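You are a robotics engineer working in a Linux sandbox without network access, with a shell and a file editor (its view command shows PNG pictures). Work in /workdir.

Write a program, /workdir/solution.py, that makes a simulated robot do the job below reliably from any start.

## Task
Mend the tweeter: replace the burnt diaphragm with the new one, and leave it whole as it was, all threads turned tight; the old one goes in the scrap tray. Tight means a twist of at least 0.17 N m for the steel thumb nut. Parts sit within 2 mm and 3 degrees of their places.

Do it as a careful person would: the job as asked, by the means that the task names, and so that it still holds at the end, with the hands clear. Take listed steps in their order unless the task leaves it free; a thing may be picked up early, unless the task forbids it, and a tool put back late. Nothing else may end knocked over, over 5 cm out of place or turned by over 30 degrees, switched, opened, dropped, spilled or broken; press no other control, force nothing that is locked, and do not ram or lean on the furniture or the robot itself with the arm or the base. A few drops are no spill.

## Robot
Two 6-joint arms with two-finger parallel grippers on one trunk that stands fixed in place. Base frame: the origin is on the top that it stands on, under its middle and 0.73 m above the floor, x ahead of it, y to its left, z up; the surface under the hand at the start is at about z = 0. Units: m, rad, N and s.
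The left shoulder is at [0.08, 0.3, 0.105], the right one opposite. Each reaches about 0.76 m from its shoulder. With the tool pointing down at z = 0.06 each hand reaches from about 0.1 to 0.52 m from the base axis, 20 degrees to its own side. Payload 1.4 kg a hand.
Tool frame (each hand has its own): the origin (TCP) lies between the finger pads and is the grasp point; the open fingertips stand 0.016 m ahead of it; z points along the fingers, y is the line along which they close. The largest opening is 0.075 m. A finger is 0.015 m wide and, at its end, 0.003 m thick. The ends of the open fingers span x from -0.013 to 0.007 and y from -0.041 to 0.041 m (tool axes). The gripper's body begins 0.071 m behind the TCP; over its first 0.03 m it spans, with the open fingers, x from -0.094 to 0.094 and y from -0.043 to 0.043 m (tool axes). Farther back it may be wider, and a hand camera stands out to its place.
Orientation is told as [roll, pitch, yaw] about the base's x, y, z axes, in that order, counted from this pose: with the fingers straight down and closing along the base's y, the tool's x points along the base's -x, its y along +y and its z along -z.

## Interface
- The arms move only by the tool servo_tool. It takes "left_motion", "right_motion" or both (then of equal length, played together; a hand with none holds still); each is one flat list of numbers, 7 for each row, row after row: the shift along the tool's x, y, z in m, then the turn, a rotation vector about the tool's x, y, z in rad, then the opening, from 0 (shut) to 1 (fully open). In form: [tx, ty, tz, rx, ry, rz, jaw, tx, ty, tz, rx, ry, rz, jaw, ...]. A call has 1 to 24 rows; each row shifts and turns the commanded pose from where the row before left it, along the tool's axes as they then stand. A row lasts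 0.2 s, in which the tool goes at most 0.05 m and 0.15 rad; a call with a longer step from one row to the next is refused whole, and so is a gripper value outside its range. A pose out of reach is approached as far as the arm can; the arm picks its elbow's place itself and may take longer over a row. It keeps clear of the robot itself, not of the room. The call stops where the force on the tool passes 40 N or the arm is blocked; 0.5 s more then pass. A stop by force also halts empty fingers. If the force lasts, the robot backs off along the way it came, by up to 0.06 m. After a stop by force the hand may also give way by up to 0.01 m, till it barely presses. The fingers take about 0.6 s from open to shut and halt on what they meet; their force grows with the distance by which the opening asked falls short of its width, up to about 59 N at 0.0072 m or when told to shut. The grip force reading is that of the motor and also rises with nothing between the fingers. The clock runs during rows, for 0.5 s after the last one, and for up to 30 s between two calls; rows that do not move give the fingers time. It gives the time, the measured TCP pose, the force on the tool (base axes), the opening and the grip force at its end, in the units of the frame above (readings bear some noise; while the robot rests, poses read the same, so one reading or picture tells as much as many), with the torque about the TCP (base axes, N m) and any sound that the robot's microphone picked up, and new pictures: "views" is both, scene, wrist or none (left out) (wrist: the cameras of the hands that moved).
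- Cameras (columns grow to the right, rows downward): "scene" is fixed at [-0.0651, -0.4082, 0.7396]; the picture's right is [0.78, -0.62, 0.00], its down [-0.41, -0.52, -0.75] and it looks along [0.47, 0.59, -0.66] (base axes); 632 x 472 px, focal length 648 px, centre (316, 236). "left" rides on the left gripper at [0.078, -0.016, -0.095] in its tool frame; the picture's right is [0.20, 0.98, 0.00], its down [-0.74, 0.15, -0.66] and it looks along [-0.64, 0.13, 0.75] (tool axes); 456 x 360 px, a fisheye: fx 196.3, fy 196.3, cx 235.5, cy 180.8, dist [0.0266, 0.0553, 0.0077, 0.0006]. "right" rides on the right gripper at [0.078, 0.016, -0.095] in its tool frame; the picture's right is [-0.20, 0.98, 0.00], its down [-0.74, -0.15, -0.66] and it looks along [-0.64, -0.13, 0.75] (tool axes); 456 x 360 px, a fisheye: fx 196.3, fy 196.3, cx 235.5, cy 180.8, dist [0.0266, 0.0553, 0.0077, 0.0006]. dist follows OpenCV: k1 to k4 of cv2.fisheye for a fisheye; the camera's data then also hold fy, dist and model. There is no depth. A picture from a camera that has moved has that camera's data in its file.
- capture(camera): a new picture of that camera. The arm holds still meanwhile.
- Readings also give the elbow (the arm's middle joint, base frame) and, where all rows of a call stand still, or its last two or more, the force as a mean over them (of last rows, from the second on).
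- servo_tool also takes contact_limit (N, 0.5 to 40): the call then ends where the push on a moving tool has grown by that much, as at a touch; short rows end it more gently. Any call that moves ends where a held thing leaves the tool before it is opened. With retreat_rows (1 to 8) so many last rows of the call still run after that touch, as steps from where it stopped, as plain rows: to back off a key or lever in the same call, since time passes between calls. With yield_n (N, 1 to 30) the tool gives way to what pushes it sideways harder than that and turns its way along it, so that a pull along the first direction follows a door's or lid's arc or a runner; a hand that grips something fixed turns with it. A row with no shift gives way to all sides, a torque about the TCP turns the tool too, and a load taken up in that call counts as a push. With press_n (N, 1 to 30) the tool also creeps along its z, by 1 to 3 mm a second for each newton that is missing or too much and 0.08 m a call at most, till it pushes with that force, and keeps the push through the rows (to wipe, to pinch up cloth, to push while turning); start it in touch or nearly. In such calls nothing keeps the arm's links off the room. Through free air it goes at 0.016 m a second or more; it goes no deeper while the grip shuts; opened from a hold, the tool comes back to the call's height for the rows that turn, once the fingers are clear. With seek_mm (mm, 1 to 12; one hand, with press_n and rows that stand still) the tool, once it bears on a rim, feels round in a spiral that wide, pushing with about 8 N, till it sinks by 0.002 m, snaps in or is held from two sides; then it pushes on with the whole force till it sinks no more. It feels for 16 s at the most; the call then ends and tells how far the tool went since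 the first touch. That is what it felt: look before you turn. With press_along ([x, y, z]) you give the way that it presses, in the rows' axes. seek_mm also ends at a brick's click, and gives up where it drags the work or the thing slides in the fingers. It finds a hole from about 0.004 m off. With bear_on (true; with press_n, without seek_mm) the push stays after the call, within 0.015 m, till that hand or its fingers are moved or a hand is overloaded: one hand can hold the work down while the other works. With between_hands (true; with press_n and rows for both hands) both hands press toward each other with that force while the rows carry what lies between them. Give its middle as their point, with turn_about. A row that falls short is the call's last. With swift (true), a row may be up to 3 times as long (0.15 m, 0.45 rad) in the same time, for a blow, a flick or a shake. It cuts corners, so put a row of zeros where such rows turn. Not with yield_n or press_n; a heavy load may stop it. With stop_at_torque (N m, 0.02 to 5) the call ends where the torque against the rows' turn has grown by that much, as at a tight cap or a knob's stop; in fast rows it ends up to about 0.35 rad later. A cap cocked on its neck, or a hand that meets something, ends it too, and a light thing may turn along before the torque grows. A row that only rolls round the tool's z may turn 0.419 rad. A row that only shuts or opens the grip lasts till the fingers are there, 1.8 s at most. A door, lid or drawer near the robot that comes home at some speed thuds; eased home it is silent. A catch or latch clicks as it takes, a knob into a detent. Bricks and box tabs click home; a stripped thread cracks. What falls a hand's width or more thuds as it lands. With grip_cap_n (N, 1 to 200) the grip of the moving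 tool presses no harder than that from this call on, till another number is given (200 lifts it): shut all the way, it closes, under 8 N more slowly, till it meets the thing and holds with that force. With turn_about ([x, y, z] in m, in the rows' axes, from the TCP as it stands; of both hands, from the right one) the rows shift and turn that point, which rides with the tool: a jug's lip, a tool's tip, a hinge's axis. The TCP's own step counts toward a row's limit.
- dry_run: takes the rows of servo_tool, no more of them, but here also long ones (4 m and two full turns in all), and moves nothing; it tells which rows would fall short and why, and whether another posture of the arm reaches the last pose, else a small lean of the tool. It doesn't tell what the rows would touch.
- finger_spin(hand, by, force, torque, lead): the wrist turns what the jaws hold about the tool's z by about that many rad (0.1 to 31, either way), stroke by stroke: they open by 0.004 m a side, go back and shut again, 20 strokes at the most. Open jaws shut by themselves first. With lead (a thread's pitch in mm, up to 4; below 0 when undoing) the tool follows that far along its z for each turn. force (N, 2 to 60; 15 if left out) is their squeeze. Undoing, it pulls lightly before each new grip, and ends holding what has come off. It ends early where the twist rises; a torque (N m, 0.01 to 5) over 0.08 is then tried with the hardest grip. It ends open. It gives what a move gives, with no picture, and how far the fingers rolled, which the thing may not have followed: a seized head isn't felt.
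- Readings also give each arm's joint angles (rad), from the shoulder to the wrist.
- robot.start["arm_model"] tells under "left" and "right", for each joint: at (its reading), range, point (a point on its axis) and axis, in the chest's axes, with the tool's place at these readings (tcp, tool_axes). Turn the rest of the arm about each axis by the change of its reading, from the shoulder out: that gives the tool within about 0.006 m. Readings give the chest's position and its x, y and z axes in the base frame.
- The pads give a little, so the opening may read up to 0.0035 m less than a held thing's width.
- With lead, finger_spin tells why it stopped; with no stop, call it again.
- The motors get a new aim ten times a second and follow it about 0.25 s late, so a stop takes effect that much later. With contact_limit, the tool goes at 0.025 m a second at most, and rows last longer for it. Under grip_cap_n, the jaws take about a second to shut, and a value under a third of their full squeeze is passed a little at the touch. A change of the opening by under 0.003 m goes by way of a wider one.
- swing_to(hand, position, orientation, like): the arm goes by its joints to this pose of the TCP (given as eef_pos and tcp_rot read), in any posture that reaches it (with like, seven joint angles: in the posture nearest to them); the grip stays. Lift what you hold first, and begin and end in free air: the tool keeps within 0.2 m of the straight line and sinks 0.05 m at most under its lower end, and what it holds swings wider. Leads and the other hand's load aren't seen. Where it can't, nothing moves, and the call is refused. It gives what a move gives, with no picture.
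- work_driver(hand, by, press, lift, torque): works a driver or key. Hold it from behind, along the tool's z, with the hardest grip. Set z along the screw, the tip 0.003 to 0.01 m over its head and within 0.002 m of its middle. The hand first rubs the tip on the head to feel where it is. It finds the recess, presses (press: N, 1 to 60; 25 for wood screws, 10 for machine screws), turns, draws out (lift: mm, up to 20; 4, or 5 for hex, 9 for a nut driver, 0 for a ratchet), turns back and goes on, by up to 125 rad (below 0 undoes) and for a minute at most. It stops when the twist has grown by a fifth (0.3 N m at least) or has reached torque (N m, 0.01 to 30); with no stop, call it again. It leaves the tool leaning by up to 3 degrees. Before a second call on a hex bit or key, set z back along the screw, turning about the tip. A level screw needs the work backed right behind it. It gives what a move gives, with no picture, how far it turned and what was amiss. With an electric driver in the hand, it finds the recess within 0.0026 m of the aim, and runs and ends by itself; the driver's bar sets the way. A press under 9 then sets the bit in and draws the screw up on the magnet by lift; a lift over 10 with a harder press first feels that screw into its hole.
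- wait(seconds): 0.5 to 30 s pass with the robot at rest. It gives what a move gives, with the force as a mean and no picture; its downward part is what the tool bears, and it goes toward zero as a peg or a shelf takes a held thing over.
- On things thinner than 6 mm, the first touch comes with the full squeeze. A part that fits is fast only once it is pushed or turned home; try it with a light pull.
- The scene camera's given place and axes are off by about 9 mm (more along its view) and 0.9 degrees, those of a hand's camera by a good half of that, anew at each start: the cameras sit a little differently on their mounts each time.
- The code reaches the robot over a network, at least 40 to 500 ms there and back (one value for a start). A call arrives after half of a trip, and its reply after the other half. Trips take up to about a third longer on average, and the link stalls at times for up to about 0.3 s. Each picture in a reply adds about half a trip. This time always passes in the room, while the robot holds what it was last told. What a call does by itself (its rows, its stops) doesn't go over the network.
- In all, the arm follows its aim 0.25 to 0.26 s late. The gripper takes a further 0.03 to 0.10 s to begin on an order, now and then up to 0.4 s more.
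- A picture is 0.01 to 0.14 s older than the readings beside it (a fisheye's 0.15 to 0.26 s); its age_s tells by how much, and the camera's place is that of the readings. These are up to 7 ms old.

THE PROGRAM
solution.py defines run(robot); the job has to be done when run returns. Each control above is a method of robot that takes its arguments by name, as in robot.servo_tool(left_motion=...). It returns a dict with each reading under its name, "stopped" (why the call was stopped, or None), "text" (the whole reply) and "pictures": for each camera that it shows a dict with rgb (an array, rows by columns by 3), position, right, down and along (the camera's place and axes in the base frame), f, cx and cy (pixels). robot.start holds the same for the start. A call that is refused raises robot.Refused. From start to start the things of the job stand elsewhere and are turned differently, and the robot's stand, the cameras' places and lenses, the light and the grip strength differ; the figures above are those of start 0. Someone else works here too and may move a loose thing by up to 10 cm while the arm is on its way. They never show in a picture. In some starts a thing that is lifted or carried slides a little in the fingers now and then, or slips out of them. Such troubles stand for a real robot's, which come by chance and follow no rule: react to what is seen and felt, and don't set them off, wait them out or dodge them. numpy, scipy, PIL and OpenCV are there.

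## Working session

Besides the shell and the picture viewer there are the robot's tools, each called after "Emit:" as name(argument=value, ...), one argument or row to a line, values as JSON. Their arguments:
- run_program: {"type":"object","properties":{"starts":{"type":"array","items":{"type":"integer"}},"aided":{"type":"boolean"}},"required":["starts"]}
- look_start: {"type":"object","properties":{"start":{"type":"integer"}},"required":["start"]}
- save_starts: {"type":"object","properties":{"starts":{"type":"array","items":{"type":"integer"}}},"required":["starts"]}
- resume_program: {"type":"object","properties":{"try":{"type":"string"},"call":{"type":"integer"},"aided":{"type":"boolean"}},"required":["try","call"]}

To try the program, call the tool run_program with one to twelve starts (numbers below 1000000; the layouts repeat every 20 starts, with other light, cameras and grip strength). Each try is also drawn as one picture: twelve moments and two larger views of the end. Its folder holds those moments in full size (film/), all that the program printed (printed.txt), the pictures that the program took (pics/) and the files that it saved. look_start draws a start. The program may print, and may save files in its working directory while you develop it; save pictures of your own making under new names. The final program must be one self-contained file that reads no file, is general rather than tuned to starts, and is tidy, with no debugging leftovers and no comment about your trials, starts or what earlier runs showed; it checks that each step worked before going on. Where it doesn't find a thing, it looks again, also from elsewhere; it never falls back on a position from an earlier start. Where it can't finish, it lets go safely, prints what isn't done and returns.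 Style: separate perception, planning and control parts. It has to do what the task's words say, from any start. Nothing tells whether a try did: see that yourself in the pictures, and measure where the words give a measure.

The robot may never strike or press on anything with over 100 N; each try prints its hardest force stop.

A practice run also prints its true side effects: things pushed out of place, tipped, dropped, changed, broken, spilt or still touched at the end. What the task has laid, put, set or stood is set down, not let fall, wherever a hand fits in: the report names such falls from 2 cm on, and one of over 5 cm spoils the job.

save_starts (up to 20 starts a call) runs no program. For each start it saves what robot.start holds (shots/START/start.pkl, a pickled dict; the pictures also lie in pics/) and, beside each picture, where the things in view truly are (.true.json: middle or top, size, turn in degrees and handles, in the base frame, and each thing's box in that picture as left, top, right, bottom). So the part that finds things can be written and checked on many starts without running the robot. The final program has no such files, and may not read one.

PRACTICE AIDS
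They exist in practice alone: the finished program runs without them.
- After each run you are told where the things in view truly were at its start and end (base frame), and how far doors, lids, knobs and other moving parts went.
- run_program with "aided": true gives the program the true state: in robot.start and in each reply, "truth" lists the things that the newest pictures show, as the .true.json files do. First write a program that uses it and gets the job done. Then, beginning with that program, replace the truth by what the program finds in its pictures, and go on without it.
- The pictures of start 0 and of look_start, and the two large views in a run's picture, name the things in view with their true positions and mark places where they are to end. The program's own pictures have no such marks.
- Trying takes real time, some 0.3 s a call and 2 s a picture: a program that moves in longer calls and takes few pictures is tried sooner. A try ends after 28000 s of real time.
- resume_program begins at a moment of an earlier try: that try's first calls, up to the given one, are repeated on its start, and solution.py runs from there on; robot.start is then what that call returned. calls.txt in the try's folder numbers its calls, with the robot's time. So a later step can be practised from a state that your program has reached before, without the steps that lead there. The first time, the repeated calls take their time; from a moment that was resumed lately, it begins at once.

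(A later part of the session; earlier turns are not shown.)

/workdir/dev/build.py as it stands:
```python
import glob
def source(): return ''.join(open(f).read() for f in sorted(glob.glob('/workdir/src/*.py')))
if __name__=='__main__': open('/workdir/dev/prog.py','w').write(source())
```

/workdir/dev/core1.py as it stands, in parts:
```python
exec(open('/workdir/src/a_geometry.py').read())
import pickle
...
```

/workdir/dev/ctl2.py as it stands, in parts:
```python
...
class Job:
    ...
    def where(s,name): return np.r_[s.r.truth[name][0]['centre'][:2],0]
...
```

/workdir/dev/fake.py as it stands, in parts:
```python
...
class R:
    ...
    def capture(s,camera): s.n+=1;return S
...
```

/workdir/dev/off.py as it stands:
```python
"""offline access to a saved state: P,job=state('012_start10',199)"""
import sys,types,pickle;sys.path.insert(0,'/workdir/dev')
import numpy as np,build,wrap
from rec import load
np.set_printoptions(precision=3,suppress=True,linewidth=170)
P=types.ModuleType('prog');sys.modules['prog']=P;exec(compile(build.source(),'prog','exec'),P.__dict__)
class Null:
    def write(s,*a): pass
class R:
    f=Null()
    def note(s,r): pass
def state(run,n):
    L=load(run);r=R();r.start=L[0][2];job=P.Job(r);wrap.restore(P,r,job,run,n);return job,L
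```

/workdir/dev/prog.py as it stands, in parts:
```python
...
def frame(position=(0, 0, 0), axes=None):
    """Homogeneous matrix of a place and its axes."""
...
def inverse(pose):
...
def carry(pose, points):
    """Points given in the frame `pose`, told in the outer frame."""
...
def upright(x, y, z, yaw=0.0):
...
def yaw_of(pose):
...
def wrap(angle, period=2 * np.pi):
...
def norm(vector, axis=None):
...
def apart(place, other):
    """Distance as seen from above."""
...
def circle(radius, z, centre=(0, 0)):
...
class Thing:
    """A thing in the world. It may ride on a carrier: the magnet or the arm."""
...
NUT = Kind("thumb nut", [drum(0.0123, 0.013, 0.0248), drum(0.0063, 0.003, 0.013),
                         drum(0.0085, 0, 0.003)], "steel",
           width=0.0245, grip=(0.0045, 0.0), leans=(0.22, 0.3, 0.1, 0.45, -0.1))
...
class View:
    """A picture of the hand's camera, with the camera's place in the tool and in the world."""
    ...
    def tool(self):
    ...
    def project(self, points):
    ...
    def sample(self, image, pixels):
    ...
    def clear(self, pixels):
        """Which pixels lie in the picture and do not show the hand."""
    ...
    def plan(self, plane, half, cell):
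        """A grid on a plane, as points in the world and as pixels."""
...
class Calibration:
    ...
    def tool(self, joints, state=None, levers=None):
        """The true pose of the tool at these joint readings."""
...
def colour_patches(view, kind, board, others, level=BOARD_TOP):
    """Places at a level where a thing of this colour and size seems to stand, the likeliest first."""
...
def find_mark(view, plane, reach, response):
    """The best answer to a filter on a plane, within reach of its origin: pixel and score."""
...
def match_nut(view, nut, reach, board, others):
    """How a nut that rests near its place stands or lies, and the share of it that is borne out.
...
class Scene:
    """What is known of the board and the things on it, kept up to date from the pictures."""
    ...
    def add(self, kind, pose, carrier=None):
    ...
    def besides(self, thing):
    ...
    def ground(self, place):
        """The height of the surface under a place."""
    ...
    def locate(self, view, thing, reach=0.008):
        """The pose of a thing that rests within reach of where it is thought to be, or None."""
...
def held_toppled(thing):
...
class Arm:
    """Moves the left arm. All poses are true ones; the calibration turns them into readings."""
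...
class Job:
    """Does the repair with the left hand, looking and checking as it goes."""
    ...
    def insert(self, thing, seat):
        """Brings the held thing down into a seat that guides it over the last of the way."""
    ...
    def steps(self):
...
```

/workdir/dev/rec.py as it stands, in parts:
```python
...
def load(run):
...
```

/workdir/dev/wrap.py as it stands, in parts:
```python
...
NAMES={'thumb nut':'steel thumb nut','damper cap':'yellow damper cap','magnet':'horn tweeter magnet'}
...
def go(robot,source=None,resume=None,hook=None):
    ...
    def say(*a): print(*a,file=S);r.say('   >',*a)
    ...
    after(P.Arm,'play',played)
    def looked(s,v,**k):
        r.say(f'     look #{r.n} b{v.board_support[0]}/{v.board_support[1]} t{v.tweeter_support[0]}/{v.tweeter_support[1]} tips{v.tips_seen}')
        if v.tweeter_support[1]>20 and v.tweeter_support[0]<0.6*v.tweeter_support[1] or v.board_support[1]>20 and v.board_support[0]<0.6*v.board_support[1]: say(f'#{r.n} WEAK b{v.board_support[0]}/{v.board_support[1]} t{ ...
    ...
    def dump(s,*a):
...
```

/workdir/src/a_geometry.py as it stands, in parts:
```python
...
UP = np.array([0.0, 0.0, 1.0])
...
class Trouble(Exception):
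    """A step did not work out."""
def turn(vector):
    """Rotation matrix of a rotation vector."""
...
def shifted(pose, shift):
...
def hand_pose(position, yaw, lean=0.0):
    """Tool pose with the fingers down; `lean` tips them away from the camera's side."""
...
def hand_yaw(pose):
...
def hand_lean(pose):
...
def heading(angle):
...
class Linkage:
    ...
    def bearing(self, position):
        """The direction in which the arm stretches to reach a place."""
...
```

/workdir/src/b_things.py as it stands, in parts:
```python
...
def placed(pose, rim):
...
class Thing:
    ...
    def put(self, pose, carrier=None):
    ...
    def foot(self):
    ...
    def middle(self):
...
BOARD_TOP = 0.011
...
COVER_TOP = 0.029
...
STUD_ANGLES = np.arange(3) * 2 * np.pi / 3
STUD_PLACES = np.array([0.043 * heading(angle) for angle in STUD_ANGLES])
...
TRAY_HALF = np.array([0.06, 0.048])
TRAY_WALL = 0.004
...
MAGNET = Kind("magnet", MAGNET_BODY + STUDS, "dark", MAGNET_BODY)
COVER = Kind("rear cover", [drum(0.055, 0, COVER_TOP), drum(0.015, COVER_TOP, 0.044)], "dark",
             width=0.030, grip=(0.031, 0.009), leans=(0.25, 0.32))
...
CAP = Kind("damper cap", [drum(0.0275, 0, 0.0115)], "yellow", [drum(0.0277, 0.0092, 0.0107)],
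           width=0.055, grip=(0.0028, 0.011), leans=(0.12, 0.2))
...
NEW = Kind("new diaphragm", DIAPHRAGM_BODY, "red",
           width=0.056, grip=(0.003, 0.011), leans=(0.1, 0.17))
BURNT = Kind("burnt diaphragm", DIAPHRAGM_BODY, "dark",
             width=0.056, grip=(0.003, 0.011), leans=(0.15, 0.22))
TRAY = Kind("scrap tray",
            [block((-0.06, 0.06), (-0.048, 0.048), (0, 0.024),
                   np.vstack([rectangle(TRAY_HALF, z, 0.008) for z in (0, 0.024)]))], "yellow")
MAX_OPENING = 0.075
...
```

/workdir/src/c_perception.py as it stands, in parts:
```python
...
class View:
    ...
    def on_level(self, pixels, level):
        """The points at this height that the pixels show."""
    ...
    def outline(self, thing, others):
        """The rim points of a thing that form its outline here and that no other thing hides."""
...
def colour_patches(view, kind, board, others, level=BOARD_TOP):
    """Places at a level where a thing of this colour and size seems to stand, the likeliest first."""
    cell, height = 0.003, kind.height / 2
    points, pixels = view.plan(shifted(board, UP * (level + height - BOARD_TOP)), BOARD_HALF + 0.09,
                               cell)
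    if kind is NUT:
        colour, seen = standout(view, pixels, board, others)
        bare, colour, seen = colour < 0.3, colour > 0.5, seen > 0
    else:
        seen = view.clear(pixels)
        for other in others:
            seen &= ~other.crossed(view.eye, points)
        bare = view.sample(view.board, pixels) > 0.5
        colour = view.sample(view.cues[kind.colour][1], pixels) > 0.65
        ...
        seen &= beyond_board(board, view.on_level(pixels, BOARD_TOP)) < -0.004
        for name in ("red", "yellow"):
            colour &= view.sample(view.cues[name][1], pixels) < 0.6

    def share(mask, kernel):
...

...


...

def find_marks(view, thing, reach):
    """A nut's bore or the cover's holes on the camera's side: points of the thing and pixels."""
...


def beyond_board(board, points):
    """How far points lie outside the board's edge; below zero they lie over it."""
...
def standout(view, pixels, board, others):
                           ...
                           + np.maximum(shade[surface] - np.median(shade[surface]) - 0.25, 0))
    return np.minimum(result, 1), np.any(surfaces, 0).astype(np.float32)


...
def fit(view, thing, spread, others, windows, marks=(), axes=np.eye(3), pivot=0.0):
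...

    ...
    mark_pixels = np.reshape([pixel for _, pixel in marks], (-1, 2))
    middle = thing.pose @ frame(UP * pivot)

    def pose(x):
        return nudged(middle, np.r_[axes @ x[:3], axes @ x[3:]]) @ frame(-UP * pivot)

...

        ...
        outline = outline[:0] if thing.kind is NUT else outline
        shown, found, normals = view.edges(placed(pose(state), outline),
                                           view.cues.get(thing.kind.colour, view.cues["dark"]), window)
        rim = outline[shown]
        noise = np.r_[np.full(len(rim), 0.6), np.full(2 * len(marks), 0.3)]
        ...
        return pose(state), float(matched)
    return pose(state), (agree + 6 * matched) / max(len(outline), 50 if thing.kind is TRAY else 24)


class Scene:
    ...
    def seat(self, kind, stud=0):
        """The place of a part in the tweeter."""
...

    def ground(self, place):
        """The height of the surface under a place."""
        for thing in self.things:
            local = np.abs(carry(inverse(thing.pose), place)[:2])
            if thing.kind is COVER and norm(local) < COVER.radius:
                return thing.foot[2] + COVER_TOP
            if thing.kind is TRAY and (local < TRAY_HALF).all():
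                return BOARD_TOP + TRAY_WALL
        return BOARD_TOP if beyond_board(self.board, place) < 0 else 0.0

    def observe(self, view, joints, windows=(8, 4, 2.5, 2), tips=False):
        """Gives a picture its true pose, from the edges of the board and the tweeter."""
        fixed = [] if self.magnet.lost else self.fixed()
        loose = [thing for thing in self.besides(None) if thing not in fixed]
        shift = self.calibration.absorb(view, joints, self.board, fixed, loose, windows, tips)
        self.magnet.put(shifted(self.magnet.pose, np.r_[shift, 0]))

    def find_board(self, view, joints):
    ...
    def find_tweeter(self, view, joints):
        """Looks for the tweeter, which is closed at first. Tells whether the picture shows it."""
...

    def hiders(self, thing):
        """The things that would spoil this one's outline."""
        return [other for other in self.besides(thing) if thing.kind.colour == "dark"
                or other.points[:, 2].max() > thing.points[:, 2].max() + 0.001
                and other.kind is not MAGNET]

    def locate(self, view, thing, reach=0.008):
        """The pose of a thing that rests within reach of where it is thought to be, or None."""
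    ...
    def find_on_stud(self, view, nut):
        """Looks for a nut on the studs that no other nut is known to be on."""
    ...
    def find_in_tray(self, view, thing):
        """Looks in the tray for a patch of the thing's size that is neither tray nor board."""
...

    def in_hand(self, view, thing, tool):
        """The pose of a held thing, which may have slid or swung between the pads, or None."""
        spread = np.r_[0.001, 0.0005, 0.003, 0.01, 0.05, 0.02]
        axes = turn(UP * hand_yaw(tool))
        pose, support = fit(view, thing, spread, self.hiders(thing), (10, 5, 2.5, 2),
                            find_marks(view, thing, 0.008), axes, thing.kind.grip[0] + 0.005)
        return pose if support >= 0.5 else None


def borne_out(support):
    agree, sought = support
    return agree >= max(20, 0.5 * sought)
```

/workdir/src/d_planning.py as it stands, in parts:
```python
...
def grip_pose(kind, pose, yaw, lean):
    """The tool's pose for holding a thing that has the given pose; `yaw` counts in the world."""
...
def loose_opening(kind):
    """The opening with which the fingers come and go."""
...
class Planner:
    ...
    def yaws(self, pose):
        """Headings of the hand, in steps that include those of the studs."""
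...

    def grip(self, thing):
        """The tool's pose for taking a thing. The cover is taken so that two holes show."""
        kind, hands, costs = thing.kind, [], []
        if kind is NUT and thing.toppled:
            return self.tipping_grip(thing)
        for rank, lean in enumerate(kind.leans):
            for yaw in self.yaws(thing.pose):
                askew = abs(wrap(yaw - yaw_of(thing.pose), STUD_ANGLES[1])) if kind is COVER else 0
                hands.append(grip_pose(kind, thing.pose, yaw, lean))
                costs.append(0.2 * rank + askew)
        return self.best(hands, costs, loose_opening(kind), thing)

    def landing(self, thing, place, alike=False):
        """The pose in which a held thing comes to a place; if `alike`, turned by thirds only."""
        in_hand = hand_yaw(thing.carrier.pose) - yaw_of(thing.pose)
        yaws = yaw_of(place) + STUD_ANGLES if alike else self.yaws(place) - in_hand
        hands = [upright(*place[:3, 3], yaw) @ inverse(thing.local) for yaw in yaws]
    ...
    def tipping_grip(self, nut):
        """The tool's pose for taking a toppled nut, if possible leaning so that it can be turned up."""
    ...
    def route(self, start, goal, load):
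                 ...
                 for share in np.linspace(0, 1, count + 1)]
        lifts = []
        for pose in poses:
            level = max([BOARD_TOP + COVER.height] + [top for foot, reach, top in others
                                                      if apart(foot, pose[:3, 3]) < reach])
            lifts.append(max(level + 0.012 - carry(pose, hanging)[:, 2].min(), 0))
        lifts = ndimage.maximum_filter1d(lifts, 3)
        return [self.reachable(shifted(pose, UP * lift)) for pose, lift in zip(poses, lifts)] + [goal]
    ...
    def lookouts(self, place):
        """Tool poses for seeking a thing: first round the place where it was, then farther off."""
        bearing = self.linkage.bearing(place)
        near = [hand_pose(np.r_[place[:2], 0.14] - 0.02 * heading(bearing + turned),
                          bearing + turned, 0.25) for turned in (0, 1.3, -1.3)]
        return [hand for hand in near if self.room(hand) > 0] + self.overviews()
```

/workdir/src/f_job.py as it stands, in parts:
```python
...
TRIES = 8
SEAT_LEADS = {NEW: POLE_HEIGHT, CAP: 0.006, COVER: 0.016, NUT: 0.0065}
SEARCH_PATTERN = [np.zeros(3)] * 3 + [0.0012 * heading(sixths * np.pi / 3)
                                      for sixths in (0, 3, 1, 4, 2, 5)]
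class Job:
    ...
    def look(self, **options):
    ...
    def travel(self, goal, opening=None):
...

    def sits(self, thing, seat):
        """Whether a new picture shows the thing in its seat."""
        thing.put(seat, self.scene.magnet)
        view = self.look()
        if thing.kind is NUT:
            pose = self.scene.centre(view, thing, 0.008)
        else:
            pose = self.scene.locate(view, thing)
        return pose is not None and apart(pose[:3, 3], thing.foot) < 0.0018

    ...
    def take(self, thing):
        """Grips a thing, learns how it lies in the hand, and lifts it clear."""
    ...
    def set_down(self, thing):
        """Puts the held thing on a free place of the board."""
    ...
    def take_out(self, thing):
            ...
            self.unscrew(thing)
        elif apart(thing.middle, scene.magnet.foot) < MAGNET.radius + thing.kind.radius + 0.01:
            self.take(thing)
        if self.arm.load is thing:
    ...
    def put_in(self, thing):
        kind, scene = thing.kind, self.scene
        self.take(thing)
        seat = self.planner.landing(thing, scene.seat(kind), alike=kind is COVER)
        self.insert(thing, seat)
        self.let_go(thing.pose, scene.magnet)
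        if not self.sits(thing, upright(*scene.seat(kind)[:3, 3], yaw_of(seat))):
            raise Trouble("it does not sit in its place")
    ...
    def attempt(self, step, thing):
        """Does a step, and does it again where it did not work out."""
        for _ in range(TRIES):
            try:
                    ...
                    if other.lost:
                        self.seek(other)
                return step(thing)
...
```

```bash
cd /workdir && python3 - <<'E'
def sub(path,a,b):
    s=open(path).read();assert s.count(a)==1,(path,a,s.count(a));open(path,'w').write(s.replace(a,b))
sub('dev/wrap.py',"    def looked(s,v,**k):\n","""    B=open('beliefs.pkl','wb')
    def looked(s,v,**k):
        sc=s.scene;pickle.dump(dict(n=r.n,cam=v.pose,mount=v.mount,opening=v.opening,truth=dict(r.truth),board=sc.board,magnet=sc.magnet.pose,lost=[t.lost for t in sc.things],
            things=[(t.kind.name,t.pose,'arm' if t.carrier is s.arm else 'magnet' if t.carrier is sc.magnet else 'tray' if t.carrier else None) for t in sc.things]),B);B.flush()
""")
E
cat > dev/views.py <<'E'
"""views('014_start42') -> list of looks; scene(d) -> (view, Scene) with the beliefs of that moment"""
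import sys,os,glob;sys.path.insert(0,'/workdir/dev')
from off import *
K={k.name:k for k in (P.COVER,P.CAP,P.BURNT,P.NUT,P.NEW,P.TRAY)}
def views(run):
    f=f'/workdir/v/views_{run}.pkl'
    if os.path.exists(f): return pickle.load(open(f,'rb'))
    L=load(run);D=[];g=open(f'/workdir/runs/{run}/beliefs.pkl','rb')
    while True:
        try: d=pickle.load(g)
        except EOFError: return D
        d['pic']=L[d['n']][2]['pictures']['left'];d['run']=run;D.append(d)
def runs(*pats): return [r.split('/')[-1] for p in pats for r in sorted(glob.glob('/workdir/runs/'+p))]
def scene(d):
    v=P.View(d['pic'],d['opening'],d['mount']);v.pose=d['cam'];s=P.Scene(None);s.board=d['board'];s.magnet=P.Thing(P.MAGNET,d['magnet']);arm=types.SimpleNamespace(pose=v.tool)
    for i,(n,p,c) in enumerate(d['things']):
        t=s.add(K[n],p,{'arm':arm,'magnet':s.magnet}.get(c));t.lost=d.get('lost',[False]*9)[i];t.held=c=='arm'
        if t.kind is P.TRAY: s.tray=t
    return v,s
def truth(d,name):
    m=d['truth']['horn tweeter magnet'][0];W=P.upright(*d['magnet'][:2,3],0,P.yaw_of(d['board']))@P.inverse(P.upright(*m['centre'][:2],0))
    return [(P.carry(W,np.array(t['centre'])),t) for t in d['truth'][wrap.NAMES.get(name,name)]]
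def at(run,n): return [d for d in views(run) if d['n']==n][0]
E
cat > /tmp/a.py <<'E'
import sys;sys.path.insert(0,'/workdir/dev')
from views import *
of=P.fit;log=[]
def fit(v,*a,**k):
    r=of(v,*a,**k);log.append((r[1],v.fit_support[:2]));return r
P.fit=fit
for run in runs('014*'):
    o=[];sc=[]
    for d in views(run):
        if any(n=='burnt diaphragm' and c=='arm' for n,p,c in d['things']):
            v,s=scene(d)
            if P.apart(v.tool[:3,3],s.tray.foot)<0.04: log.clear();s.locate(v,s.tray,0.015);o.append(max(log))
        if any(n=='thumb nut' and c=='arm' for n,p,c in d['things']):
            v,s=scene(d);t=[t for t in s.things if t.held][0];sc.append(P.find_mark(v,t.pose@P.frame(P.UP*P.NUT.height),0.008,P.nut_response)[1])
    print(run,[(round(a,2),int(b[0]),b[1]) for a,b in o],np.sort(sc)[[0,1,2,len(sc)//2]].round(2) if len(sc)>3 else '')
d=at('014_start42',75);v,s=scene(d);t=s.things[4];t.lost=True
for level in (0.011,0.076):
    for p in P.colour_patches(v,P.NUT,s.board,s.besides(t),level):
        pose,share=P.match_nut(v,P.Thing(P.NUT,P.upright(*p[:2],s.ground(p))),0.015,s.board,s.besides(t));print(level,p,s.ground(p),pose[:3,2:].T,share)
print(truth(d,'thumb nut')[1][0],s.tray.pose[:3,3],P.yaw_of(s.tray.pose),P.yaw_of(s.board))
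E
python3 /tmp/a.py
```

```text
014_start41 [(np.float64(0.56), 28, 36)] [0.24 0.24 0.24 0.77]
014_start42 [] 
014_start43 [(np.float64(0.38), 19, 38), (np.float64(0.68), 34, 34)] [0.56 0.64 0.68 0.75]
014_start45 [(np.float64(0.7), 35, 35)] [0.28 0.29 0.32 0.72]
014_start46 [(np.float64(0.66), 33, 36)] [0.59 0.6  0.61 0.79]
014_start47 [(np.float64(0.68), 34, 34)] [0.24 0.24 0.33 0.77]
014_start49 [(np.float64(0.7), 35, 35)] [0.18 0.21 0.22 0.54]
014_start51 [(np.float64(0.66), 33, 34)] [0.37 0.5  0.52 0.8 ]
014_start53 [(np.float64(0.66), 33, 34)] [0.55 0.58 0.6  0.72]
014_start55 [(np.float64(0.7), 35, 35)] [0.46 0.49 0.54 0.81]
014_start57 [(np.float64(0.66), 33, 34)] [0.31 0.34 0.34 0.75]
014_start59 [(np.float64(0.7), 35, 35)] [0.24 0.34 0.37 0.72]
0.011 [ 0.383 -0.198  0.011] 0.015 [[-0.987  0.159  0.   ]
 [ 0.385 -0.191  0.027]] 1.0239302
0.011 [0.528 0.503 0.011] 0.0 [[0.632 0.775 0.   ]
 [0.54  0.545 0.012]] -0.1048043
0.011 [0.452 0.454 0.011] 0.0 [[-0.    -1.     0.   ]
 [ 0.441  0.443  0.012]] 0.029949533
0.011 [ 0.546 -0.094  0.011] 0.0 [[-0.5    0.866  0.   ]
 [ 0.533 -0.087  0.012]] -0.088717595
0.011 [ 0.445 -0.114  0.011] 0.015 [[-0.28   0.96   0.   ]
 [ 0.446 -0.109  0.027]] 0.66828793
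0.011 [ 0.578 -0.072  0.011] 0.0 [[-0.866  0.5    0.   ]
 [ 0.554 -0.06   0.012]] -0.5298905
0.076 [0.346 0.086 0.076] 0.076 [[0.    0.    1.   ]
 [0.337 0.082 0.076]] 0.9182692
0.076 [ 0.332 -0.065  0.076] 0.011 [[ 0.159 -0.987  0.   ]
 [ 0.349 -0.068  0.023]] -0.2065111
0.076 [ 0.333 -0.092  0.076] 0.011 [[ 0.5   -0.866  0.   ]
 [ 0.34  -0.075  0.023]] -0.2565513
0.076 [ 0.41  -0.196  0.076] 0.015 [[-0.987  0.159  0.   ]
 [ 0.407 -0.196  0.027]] 0.5543313
0.076 [ 0.471 -0.086  0.076] 0.011 [[-0.971 -0.238  0.   ]
 [ 0.463 -0.083  0.023]] 0.7982018
0.076 [ 0.484 -0.187  0.076] 0.011 [[-0.429  0.903  0.   ]
 [ 0.465 -0.176  0.023]] 0.1573988
[0.337 0.08  0.089] [ 0.404 -0.138  0.011] 1.6114970303430962 0.04604782968942336
```

```bash
cd /workdir && cat > /tmp/b.py <<'E'
import sys;sys.path.insert(0,'/workdir/dev')
from views import *
import cv2
out=[]
for run,n in (('014_start42',75),('014_start43',170)):
    d=at(run,n);v,s=scene(d)
    if n==75: t=s.things[4];t.lost=True
    im=cv2.resize(v.rgb[...,::-1].astype(np.uint8),None,fx=2,fy=2,interpolation=cv2.INTER_CUBIC)
    for p in v.project(s.tray.points): cv2.circle(im,tuple(int(x) for x in p*2+0.5),1,(0,0,255),-1)
    pose=s.locate(v,s.tray,0.015)
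    if pose is not None:
        for p in v.project(P.carry(pose,P.TRAY.points)): cv2.circle(im,tuple(int(x) for x in p*2+0.5),1,(0,255,0),-1)
    print(s.tray.foot,truth(d,'scrap tray'),pose)
    out.append(im[:480])
cv2.imwrite('v/m.png',np.hstack(out))
E
python3 /tmp/b.py | cut -c1-300
```

```text
[ 0.404 -0.138  0.011] [(array([ 0.404, -0.136,  0.023]), {'name': 'scrap tray', 'centre': [0.387, -0.145, 0.023], 'size': [0.12, 0.096, 0.024], 'yaw': -90.0, 'tilt': 0, 'foot_top_z': [0.011, 0.035]})] [[-0.046 -0.999  0.001  0.404]
 [ 0.999 -0.046 -0.001 -0.137]
 [ 0.001  0.001  1.     0.011]
 [ 0.     0.     0.     1.   ]]
[ 0.369 -0.166  0.011] [(array([ 0.369, -0.164,  0.023]), {'name': 'scrap tray', 'centre': [0.387, -0.145, 0.023], 'size': [0.12, 0.096, 0.024], 'yaw': -90.0, 'tilt': 0, 'foot_top_z': [0.011, 0.035]})] None
```

View /workdir/v/m.png

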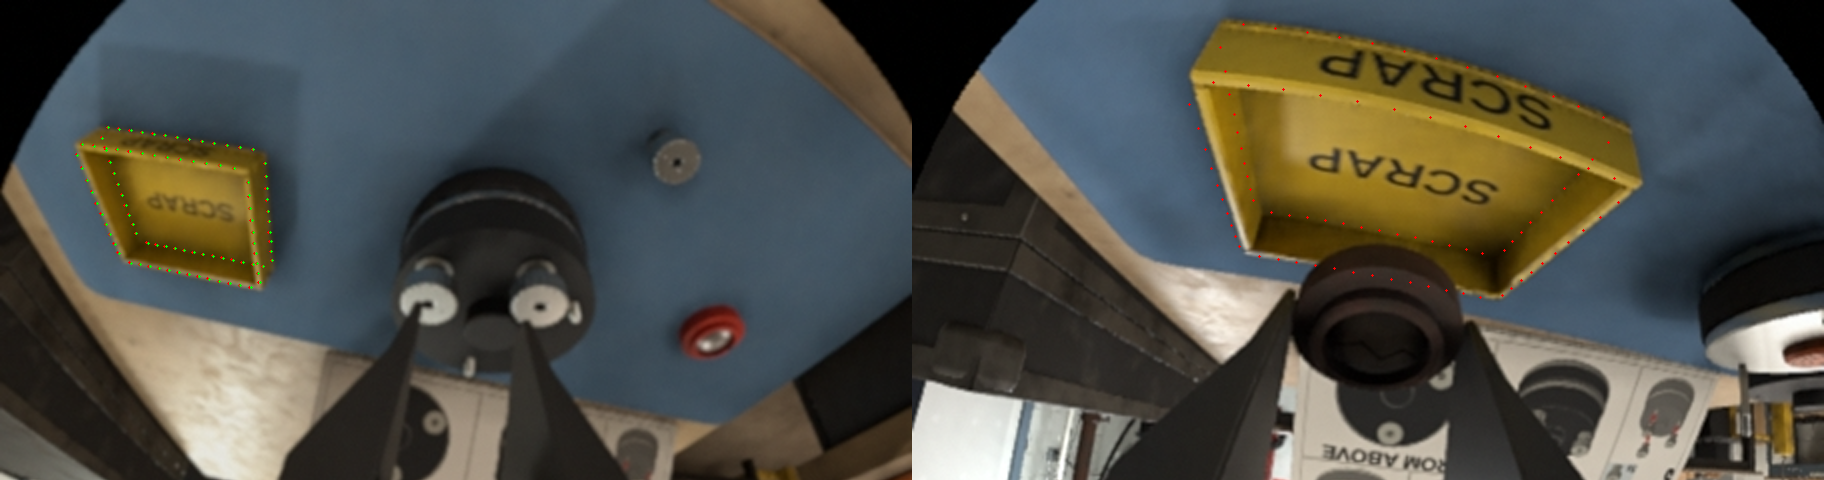

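```bash
cd /workdir && cat > /tmp/b.py <<'E'
import sys;sys.path.insert(0,'/workdir/dev')
from views import *
import cv2
d=at('014_start43',170);v,s=scene(d);out=[]
oe=P.View.edges
def edges(self,rim,cue,w):
    sh,f,n=oe(self,rim,cue,w)
    im=cv2.resize(v.rgb[...,::-1].astype(np.uint8),None,fx=2,fy=2,interpolation=cv2.INTER_CUBIC)
    for p in v.project(rim[:,:3]): cv2.circle(im,tuple(int(x) for x in p*2+0.5),2,(0,0,255),-1)
    for p in f: cv2.circle(im,tuple(int(x) for x in p*2+0.5),2,(0,255,0),-1)
    out.append(im[:340,220:780]);return sh,f,n
P.View.edges=edges
s.locate(v,s.tray,0.015)
cv2.imwrite('v/m.png',np.vstack([np.hstack(out[:3]),np.hstack([out[3],out[4],cv2.cvtColor(cv2.resize(np.clip(v.cues['yellow'][1]*200,0,255).astype(np.uint8),None,fx=2,fy=2),8)[:340,220:780]])]))
E
python3 /tmp/b.py | cut -c1-300
```

```text
(no output)
```

View /workdir/v/m.png

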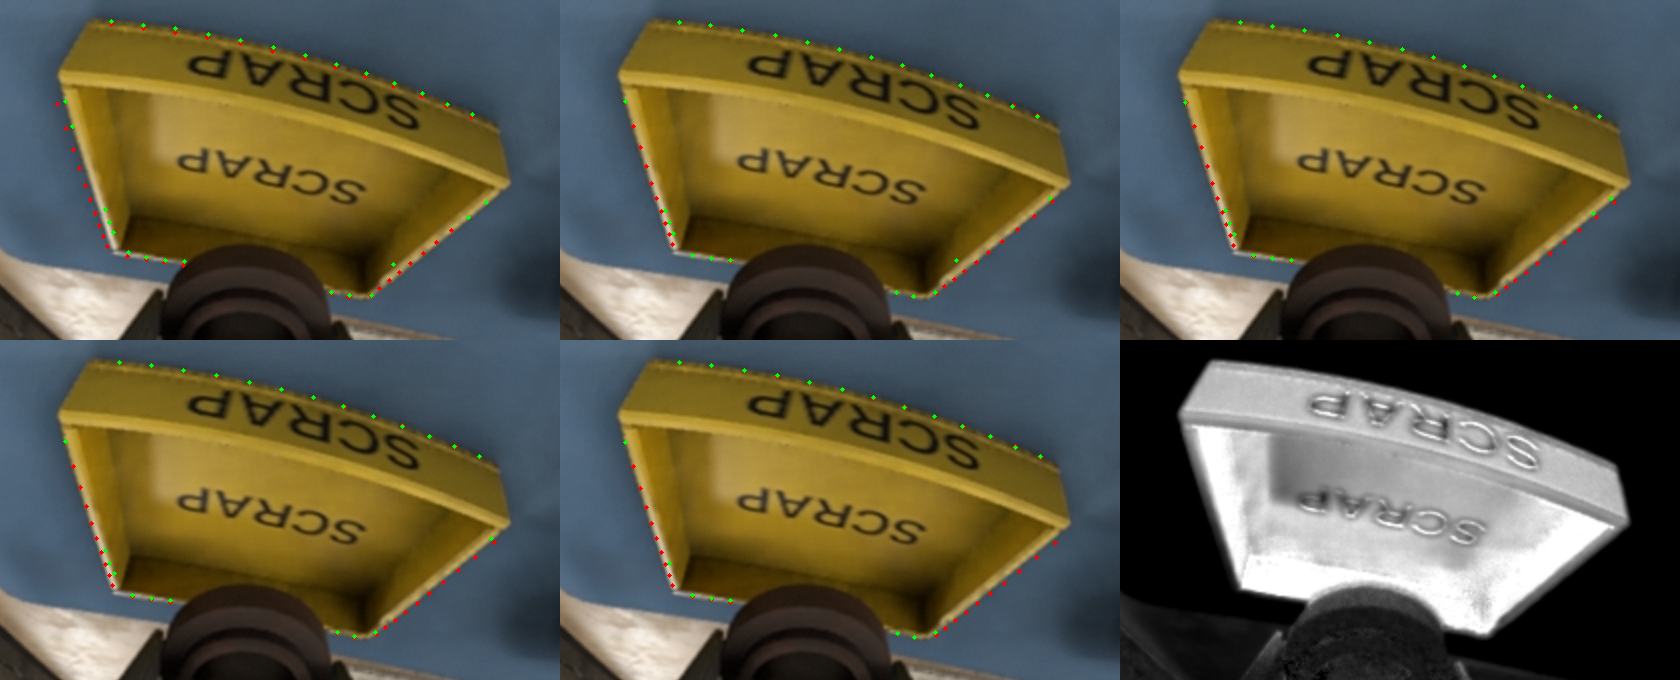

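```bash
cd /workdir && cat > /tmp/c.py <<'E'
import sys;sys.path.insert(0,'/workdir/dev')
from views import *
import cv2
S=[]
for run in runs('014*','012_start1[048]'):
    for d in views(run):
        if any(n=='thumb nut' and c=='arm' for n,p,c in d['things']):
            v,s=scene(d);t=[t for t in s.things if t.held][0];plane=t.pose@P.frame(P.UP*P.NUT.height)
            px,sc=P.find_mark(v,plane,0.008,P.nut_response)
            pts,pix=v.plan(plane,(0.03,0.03),0.0004);c=min(truth(d,'thumb nut'),key=lambda x:P.norm(x[0]-t.middle))[0]
            tp=v.project(c+P.UP*0.0124);ij=np.unravel_index(P.norm(pix-tp,-1).argmin(),pix.shape[:2])
            S.append(dict(run=run,n=d['n'],score=sc,grey=v.sample(v.grey,pix),rgb=np.stack([v.sample(v.rgb[...,i],pix) for i in range(3)],-1),ij=ij,found=np.unravel_index(P.norm(pix-px,-1).argmin(),pix.shape[:2]),clear=v.clear(pix)))
pickle.dump(S,open('v/held.pkl','wb'));S.sort(key=lambda x:x['score']);o=[]
for x in S[:16]:
    im=cv2.resize((255*(x['rgb'][...,::-1]/255)**0.7).astype(np.uint8),None,fx=1.5,fy=1.5,interpolation=cv2.INTER_CUBIC)
    cv2.circle(im,(int(x['found'][1]*1.5),int(x['found'][0]*1.5)),1,(0,0,255),-1);cv2.putText(im,f"{x['run'][-2:]}:{x['n']} {x['score']:.2f}",(2,12),0,0.45,(0,255,0));o.append(im)
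cv2.imwrite('v/m.png',np.vstack([np.hstack(o[:8]),np.hstack(o[8:])]));print(len(S))
E
python3 /tmp/c.py
```

```text
209
```

View /workdir/v/m.png

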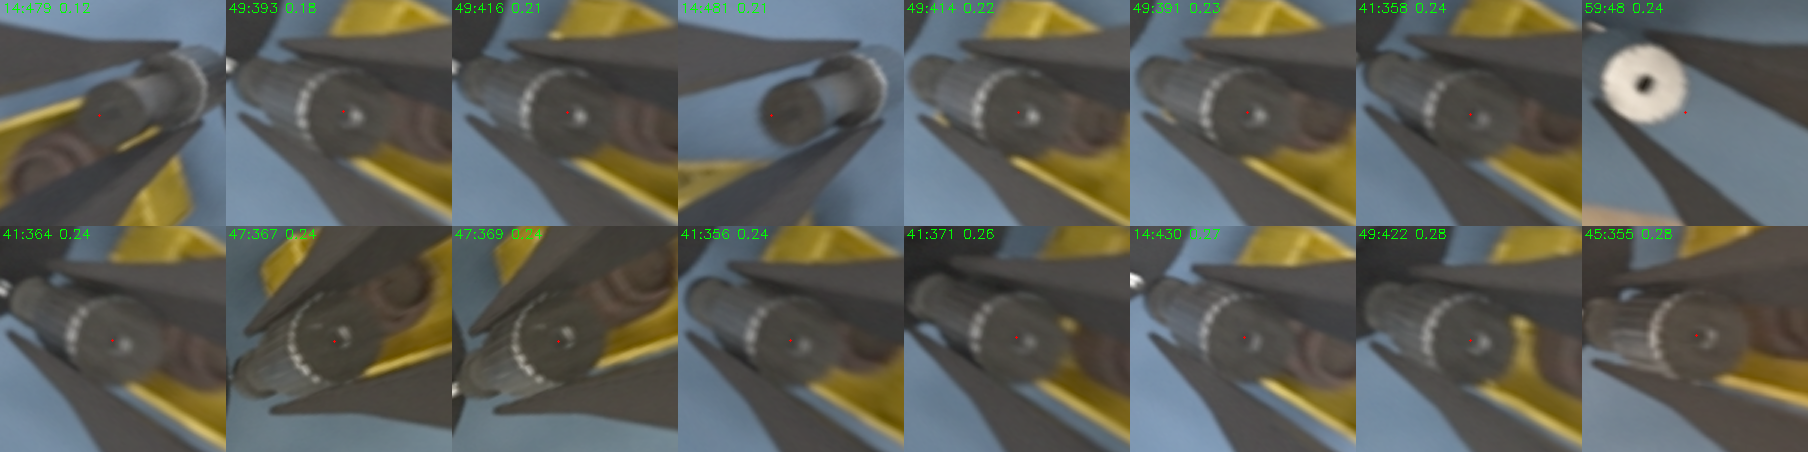

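```bash
cd /workdir && cat > dev/ed.py <<'E'
A,B,C,D,E,F=['/workdir/src/'+n for n in ('a_geometry.py','b_things.py','c_perception.py','d_planning.py','e_control.py','f_job.py')]
def sub(path,a,b):
    s=open(path).read();assert s.count(a)==1,(path,a[:80],s.count(a));open(path,'w').write(s.replace(a,b))
def func(path,name,new,indent=''):
    """replaces the def/class of that name (up to the next blank line followed by same-or-less indent)"""
    import re
    s=open(path).read();m=list(re.finditer(r'^'+indent+r'(def|class) '+name+r'\b',s,re.M));assert len(m)==1,(name,len(m));i=m[0].start()
    e=re.search(r'\n\n+(?= {0,%d}\S)'%len(indent),s[i:]);j=i+e.start() if e else len(s.rstrip('\n'))
    open(path,'w').write(s[:i]+new.strip('\n')+s[j:])
def meth(path,name,new): func(path,name,new,'    ')
E
cat > /tmp/e.py <<'X'
import sys;sys.path.insert(0,'/workdir/dev')
from ed import *
func(C,'find_mark','''
def find_mark(view, plane, reach, response, doubt=0.0):
    """The best answer to a filter on a plane, within reach of its origin: pixel and score.

    An answer at the end of the reach has to be better by `doubt` than one in the middle.
    """
    cell = 0.0004 if reach < 0.02 else 0.0007
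    points, pixels = view.plan(plane, (reach + 0.014,) * 2, cell)
    score = response(np.log(view.sample(view.grey, pixels) + 8).astype(np.float32), cell)
    score = cv2.GaussianBlur(score, (0, 0), 0.8)
    offset = norm(points - plane[:3, 3], -1) / reach
    allowed = (offset < 1) & view.clear(pixels)
    row, column = np.unravel_index(np.where(allowed, score - doubt * offset, -9).argmax(), score.shape)
    if not allowed[row, column]:
        return None, 0.0
    near = np.s_[row - 2:row + 3, column - 2:column + 3]
    weights = np.maximum(score[near] - 0.9 * score[row, column], 0)[..., None] + 1e-12
    return (pixels[near] * weights).sum((0, 1)) / weights.sum(), score[row, column]
''')
func(C,'find_marks','''
def find_holes(view, cover, reach):
    """The cover's stud holes on the camera's side, each as a point of the cover and its pixel."""
    toward, holes = carry(inverse(cover.pose), view.eye)[:2], []
    for place in STUD_PLACES:
        if place[:2] @ toward > -0.3 * norm(place) * norm(toward):
            point = place + UP * COVER_TOP
            pixel, score = find_mark(view, cover.pose @ frame(point), reach, hole_response)
            if score > 0.35:
                holes.append((point, pixel))
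    return holes


def find_bore(view, nut, reach, least):
    """The pixel of the bore in an upright nut's top, or None."""
    pixel, score = find_mark(view, nut.pose @ frame(UP * NUT.height), reach, nut_response, 14 * reach)
    return pixel if score > least else None
''')
sub(C,'''    return np.minimum(result, 1), np.any(surfaces, 0).astype(np.float32)''','''    for name in ("red", "yellow"):
        result *= view.sample(view.cues[name][1], pixels) < 0.55
    return np.minimum(result, 1), np.any(surfaces, 0).astype(np.float32)''')
sub(C,'''        shown, found, normals = view.edges(placed(pose(state), outline),
                                           view.cues.get(thing.kind.colour, view.cues["dark"]), window)
''','''        shown, found, normals = view.edges(placed(pose(state), outline), cue, window)
''')
sub(C,'''    middle = thing.pose @ frame(UP * pivot)
''','''    middle = thing.pose @ frame(UP * pivot)
    cue = view.cues[thing.kind.colour if thing.kind in (NEW, CAP) else "dark"]
''')
sub(C,'''    return pose(state), (agree + 6 * matched) / max(len(outline), 50 if thing.kind is TRAY else 24)''',
'''    return pose(state), (agree + 6 * matched) / max(len(outline), 40 if thing.kind is TRAY else 24)''')
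meth(C,'ground','''
    def ground(self, place):
        """The height of the surface under a place on which a nut could stand."""
        for thing in self.besides(None):
            local = np.abs(carry(inverse(thing.pose), place)[:2])
            if thing.kind is COVER and norm(local) < COVER.radius:
                return thing.foot[2] + COVER_TOP
            if thing.kind is TRAY and (local < TRAY_HALF).all():
                return BOARD_TOP + TRAY_WALL
        return BOARD_TOP if beyond_board(self.board, place) < 0 else 0.0

    def perched(self, thing):
        """Whether a loose part is so near the tweeter or the tray that it may rest on one of them."""
        return (thing.carrier is None and thing.kind not in (NUT, TRAY)
                and any(apart(thing.middle, other.middle) < thing.kind.radius + other.kind.radius
                        for other in self.besides(thing) if other.kind in (MAGNET, TRAY)))
''')
meth(C,'hiders','''
    def hiders(self, thing):
        """The things that would spoil this one's outline."""
        return [other for other in self.besides(thing) if thing.kind not in (NEW, CAP)
                or other.points[:, 2].max() > thing.points[:, 2].max() + 0.001
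                and other.kind is not MAGNET]
''')
meth(C,'locate','''
    def match(self, view, thing, reach):
        """The pose of a resting thing within reach of its place, and the share that bears it out."""
        if thing.kind is NUT:
            pose, share = match_nut(view, thing, reach, self.board, self.besides(thing))
            if share > 0.5 and pose[2, 2] > 0.7:
                pose = self.centre(view, Thing(NUT, pose), 0.004, 0.2)
            return pose, 0.0 if pose is None else share
        spread = np.r_[2 * reach, 2 * reach, 0.0002, 0.002, 0.002, 0.3]
        if self.perched(thing):
            spread[2:5] = reach, 15 * reach, 15 * reach
        windows = [window for window in (30, 16) if window < 1600 * reach] + [10, 5, 2.5, 2]
        others, guesses, holes = self.hiders(thing), [thing], []
        if thing.kind is TRAY:
            guesses = [Thing(TRAY, thing.pose @ upright(0, 0, 0, turned))
                       for turned in np.arange(4) * np.pi / 4]
        elif thing.kind is COVER:
            guesses = [Thing(COVER, fit(view, thing, spread, others, windows)[0])]
            windows, holes = windows[-3:], find_holes(view, guesses[0], reach)
        return max((fit(view, guess, spread, others, windows, holes) for guess in guesses),
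                   key=lambda result: result[1])

    def locate(self, view, thing, reach=0.008):
        """The pose of a thing that rests within reach of where it is thought to be, or None."""
        pose, support = self.match(view, thing, reach)
        return pose if support > 0.52 else None
''')
meth(C,'centre','''
    def centre(self, view, nut, reach, least=0.12):
        """The pose of an upright nut of known height, from its bore, or None."""
        pixel, top = find_bore(view, nut, reach, least), carry(nut.pose, UP * NUT.height)
        return None if pixel is None else shifted(nut.pose, view.on_level(pixel, top[2]) - top)
''')
meth(C,'search','''
    def guesses(self, view, thing):
        """Poses near which a picture seems to show a thing: on the board or on the tweeter."""
        kind, known = thing.kind, self.besides(thing)
        if kind is NUT:
            levels = [BOARD_TOP] + [other.foot[2] + COVER_TOP for other in known if other.kind is COVER]
            return [upright(*place[:2], self.ground(place)) for level in levels
                    for place in colour_patches(view, kind, self.board, known, level)
                    if abs(self.ground(place) - level) < 0.015]
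        places = list(colour_patches(view, kind, self.board, known))
        if kind in (NEW, CAP, COVER):
            loose = [other for other in known if self.magnet not in (other, other.carrier)]
            places += [place for level in (0.03, 0.06)
                       for place in colour_patches(view, kind, self.board, loose, level)
                       if apart(place, self.magnet.foot) < MAGNET.radius + kind.radius]
        return [upright(*place) for place in places]

    def search(self, view, thing):
        """Looks for a thing wherever it may have come to rest. Tells whether it was found."""
        kind, best = thing.kind, 0.52
        if (kind is NUT and self.find_on_stud(view, thing)
                or kind is BURNT and self.find_in_tray(view, thing)):
            return True
        for guess in self.guesses(view, thing):
            pose, support = self.match(view, Thing(kind, guess), 0.015)
            if support > best and all(norm(Thing(kind, pose).middle - other.middle) > 0.018
                                      for other in self.besides(thing) if other.kind is kind):
                thing.put(pose)
                best = support
        return best > 0.52
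''')
meth(C,'in_hand','''
    def in_hand(self, view, thing, tool):
        """The pose of a held thing, which may have slid or swung between the pads, or None."""
        spread, marks = np.r_[0.001, 0.0005, 0.003, 0.01, 0.05, 0.02], []
        if thing.kind is NUT and (pixel := find_bore(view, thing, 0.016, 0.12)) is not None:
            marks = [(UP * NUT.height, pixel)]
        elif thing.kind is COVER and thing.foot[2] > BOARD_TOP + 0.05:
            marks = find_holes(view, thing, 0.008)
        pose, support = fit(view, thing, spread, self.hiders(thing), (10, 5, 2.5, 2), marks,
                            turn(UP * hand_yaw(tool)), thing.kind.grip[0] + 0.005)
        return pose if support >= 0.5 else None
''')
meth(D,'grip','''
    def grip(self, thing):
        """The tool's pose for taking a thing. The cover is taken so that two holes show."""
        kind, hands, costs = thing.kind, [], []
        if kind is NUT and thing.toppled:
            return self.tipping_grip(thing)
        leans = kind.leans if thing.pose[2, 2] > 0.98 else (0.2, 0.4, 0.0, 0.6, -0.2, -0.4)
        for rank, lean in enumerate(leans):
            for yaw in self.yaws(thing.pose):
                askew = abs(wrap(yaw - yaw_of(thing.pose), STUD_ANGLES[1])) if kind is COVER else 0
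                hand = grip_pose(kind, thing.pose, yaw, lean)
                if -0.5 < hand_lean(hand) < 0.7:
                    hands.append(hand)
                    costs.append(0.2 * rank + askew + 3 * abs(hand[2, 1]))
        return self.best(hands, costs, loose_opening(kind), thing)
''')
sub(D,'''        lifts = []
        for pose in poses:
            level = max([BOARD_TOP + COVER.height] + [top for foot, reach, top in others
                                                      if apart(foot, pose[:3, 3]) < reach])
            lifts.append(max(level + 0.012 - carry(pose, hanging)[:, 2].min(), 0))
''','''        margin = 0.012 + max([0] + [thing.kind.height for thing in self.scene.things if thing.lost])
        lifts = []
        for pose in poses:
            level = max([BOARD_TOP + COVER.height] + [top for foot, reach, top in others
                                                      if apart(foot, pose[:3, 3]) < reach])
            lifts.append(max(level + margin - carry(pose, hanging)[:, 2].min(), 0))
''')
sub(D,'''        bearing = self.linkage.bearing(place)
        near = [hand_pose(np.r_[place[:2], 0.14] - 0.02 * heading(bearing + turned),''','''        bearing = self.linkage.bearing(place)
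        height = 0.16 if apart(place, self.scene.magnet.foot) < 0.12 else 0.14
        near = [hand_pose(np.r_[place[:2], height] - 0.02 * heading(bearing + turned),''')
meth(F,'seek','''
    def seek(self, thing, skip=0):
        """Looks for a thing from here, and then from one lookout after another."""
        scene, thing.lost = self.scene, True
        lookouts = [None] + self.planner.lookouts(thing.middle)
        for lookout in lookouts[skip:] + lookouts[1:skip]:
            if lookout is not None:
                self.travel(lookout, MAX_OPENING)
            view = self.look()
            if (scene.find_tweeter(view, self.arm.joints) if thing is scene.magnet
                    else scene.search(view, thing)):
                thing.lost = False
                return
        raise Trouble(f"the {thing.kind.name} is not in sight")
''')
meth(F,'sits','''
    def sits(self, thing, seat):
        """Whether a new picture shows the thing well centred in its seat."""
        scene = self.scene
        thing.put(seat, scene.magnet)
        view = self.look()
        pose = scene.centre(view, thing, 0.008) if thing.kind is NUT else scene.locate(view, thing)
        return pose is not None and apart(pose[:3, 3], thing.foot) < SEAT_TOLERANCES[thing.kind]
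''')
sub(F,"SEARCH_PATTERN =","SEAT_TOLERANCES = {NEW: 0.0015, CAP: 0.0015, COVER: 0.0018, NUT: 0.0025}\nSEARCH_PATTERN =")
sub(F,'''        kind, scene = thing.kind, self.scene
        self.take(thing)
''','''        kind, scene = thing.kind, self.scene
        if scene.perched(thing):
            self.take(thing)
            self.set_down(thing)
        self.take(thing)
''')
sub(F,'''        for _ in range(TRIES):''','''        for count in range(TRIES):''')
sub(F,"self.seek(other)","self.seek(other, max(count - 1, 0) % 4)")
sub(F,'''        elif apart(thing.middle, scene.magnet.foot) < MAGNET.radius + thing.kind.radius + 0.01:
''','''        elif scene.perched(thing) or apart(thing.middle, scene.magnet.foot) < MAGNET.radius + 0.02:
''')
X
python3 /tmp/e.py && python3 dev/build.py && cat > /tmp/a.py <<'E'
import sys;sys.path.insert(0,'/workdir/dev')
from views import *
for run in runs('014*'):
    o=[];h=[];f=[]
    for d in views(run):
        if any(n=='burnt diaphragm' and c=='arm' for n,p,c in d['things']):
            v,s=scene(d)
            if P.apart(v.tool[:3,3],s.tray.foot)<0.04: p,q=s.match(v,s.tray,0.015);o.append((round(float(q),2),round(float(P.apart(p[:3,3],truth(d,'scrap tray')[0][0]))*1000,1)))
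        if any(n=='thumb nut' and c=='arm' for n,p,c in d['things']):
            v,s=scene(d);t=[t for t in s.things if t.held][0];p=s.in_hand(v,t,v.tool)
            c=min(truth(d,'thumb nut'),key=lambda x:P.norm(x[0]-t.middle))[0]
            h.append(99 if p is None else P.norm(P.Thing(P.NUT,p).middle-c)*1000)
        if d['n']<30 and len(d['things'])>=8 and len(f)<3:
            v,s=scene(d)
            for t in s.things[6:8]:
                t.lost=True;r=s.search(v,t);t.lost=False;f.append(round(float(P.apart(t.foot,truth(d,t.kind.name)[0][0]))*1000,1) if r else None)
    print(run,o,np.sort(h)[::-1][:3].round(1),f)
d=at('014_start42',75);v,s=scene(d);t=s.things[4];t.lost=True
for g in s.guesses(v,t): print(g[:3,3],s.match(v,P.Thing(P.NUT,g),0.015)[1])
print(s.search(v,t),t.foot)
E
python3 /tmp/a.py
```

```text
014_start41 [(0.88, 0.7)] [2.6 2.6 2.5] [0.8, None, 0.8, None]
014_start42 [] [0.8] [0.6, None, 0.5, None]
014_start43 [(0.82, 1.2), (0.85, 0.8)] [2.7 2.6 2.6] [0.8, None, 0.7, None]
014_start45 [(0.85, 0.4)] [2.  1.8 1.7] [1.0, None, 0.9, None]
014_start46 [(0.9, 0.5)] [2.3 2.3 1.7] [0.4, None, 0.3, None]
014_start47 [(0.85, 1.0)] [2.5 2.5 2.5] [1.0, None, 0.9, None]
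014_start49 [(0.88, 0.1)] [4.1 3.3 3. ] [0.6, None, 0.6, None]
014_start51 [(0.85, 0.7)] [3.2 2.9 2.9] [0.7, None, 0.6, None]
014_start53 [(0.88, 0.6)] [2.5 2.4 2.4] [0.8, None, 0.7, None]
014_start55 [(0.88, 0.7)] [2.1 1.9 1.7] [0.8, None, 0.7, None]
014_start57 [(0.85, 0.9)] [3.1 2.8 2.3] [0.7, None, 0.7, None]
014_start59 [(0.88, 0.5)] [2.1 1.7 1.5] [0.9, None, 1.0, None]
[0.528 0.503 0.   ] -0.1048043
[0.452 0.454 0.   ] 0.029949533
[ 0.546 -0.094  0.   ] -0.088717595
[ 0.578 -0.072  0.   ] -0.5298905
[ 0.623 -0.078  0.   ] -0.0020543686
[ 0.48  -0.298  0.   ] -0.03363966
[0.346 0.086 0.076] 0.9182692
True [0.337 0.08  0.076]
```

```bash
cd /workdir && cat > dev/drops.py <<'E'
"""Development only: lets things fall on purpose on their way, to try the recoveries."""
import os,numpy as np,wrap
from wrap import f
def make(plan,limit=1150,last=12,near=(0,0.09)):
  def hook(P,r,say,err):
    st=int(os.getcwd().split('start')[-1]);rng=np.random.default_rng(st);left=dict(plan(st));cur=[None,0];armed=[None]
    oa=P.Job.attempt
    def attempt(s,step,thing):
        cur[0]=cur[1];cur[1]+=1
        if cur[0]>=last: raise SystemExit
        return oa(s,step,thing)
    P.Job.attempt=attempt
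    ot=P.Job.travel;op=P.Arm.play;on=P.Arm.note
    def note(s,rep):
        on(s,rep)
        if rep.get('clock',0)>limit: raise SystemExit
    P.Arm.note=note
    def travel(s,goal,opening=None):
        a=s.arm;m=s.scene.magnet.foot
        if a.load and left.get(cur[0],0)>0 and not P.held_toppled(a.load) and min(P.apart(a.load.foot,m),P.apart(goal[:3,3],m))<0.06 and (cur[0]<6)==(P.apart(a.load.foot,m)<0.06):
            left[cur[0]]-=1;armed[0]=(m,rng.uniform(*near))
        return ot(s,goal,opening)
    P.Job.travel=travel
    def play(s,steps,**k):
        if not armed[0]: return op(s,steps,**k)
        (m,d),armed[0]=armed[0],None;t=s.load;feet=np.array([(p@t.local)[:3,3] for p,o in steps if p is not None])
        i=int(np.argmin(np.abs(P.apart(feet,m)-d)+5*np.maximum(min(0.1,feet[:,2].max()-0.002)-feet[:,2],0)));i=max(i-1,0);w=min(t.kind.width+0.008,0.075);shut=steps[0][1]
        op(s,steps[:i]+[(p,w) for p,o in steps[i:i+2]]+[(None,w)]*6+[(None,shut-0.004)]*2)
        r.capture(camera='scene');T=min(r.truth[wrap.NAMES.get(t.kind.name,t.kind.name)],key=lambda x:P.apart(x['centre'],t.foot)+(abs(x['centre'][2]-0.089)<0.002 and x['tilt']<1 and abs(P.apart(x['centre'],r.truth['horn tweeter magnet'][0]['centre'])-0.043)<0.002))
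        say(f'@{r.n} DROP',t.kind.name,'from d%.0f z%.0f'%(P.apart(t.foot,m)*1000,t.foot[2]*1000),'to',f(np.subtract(T['centre'],r.truth['horn tweeter magnet'][0]['centre'])[:2],1000,0),'z%.0f'%(T['centre'][2]*1000),'tilt',T['tilt'])
    P.Arm.play=play
    run=P.run
    def guarded(robot):
        try: run(robot)
        except SystemExit: pass
    P.run=guarded
  return hook
E
cat > solution.py <<'E'
import sys; sys.path.insert(0,'/workdir/dev'); import wrap, drops
def plan(st):
    first={0:0,1:0,2:0,3:0,4:3,5:3,6:4,7:5,8:6,9:6,10:7,11:8}[st%12]
    return {k:2 if k>5 else 1 for k in range(first,9)}
hook=drops.make(plan,limit=1200,last=9)
def run(robot): wrap.go(robot,hook=hook)
E
cd /tmp && python3 /workdir/dev/fake.py | tail -1
```

```text
348 667.7000000000143 37.94518995285034
```

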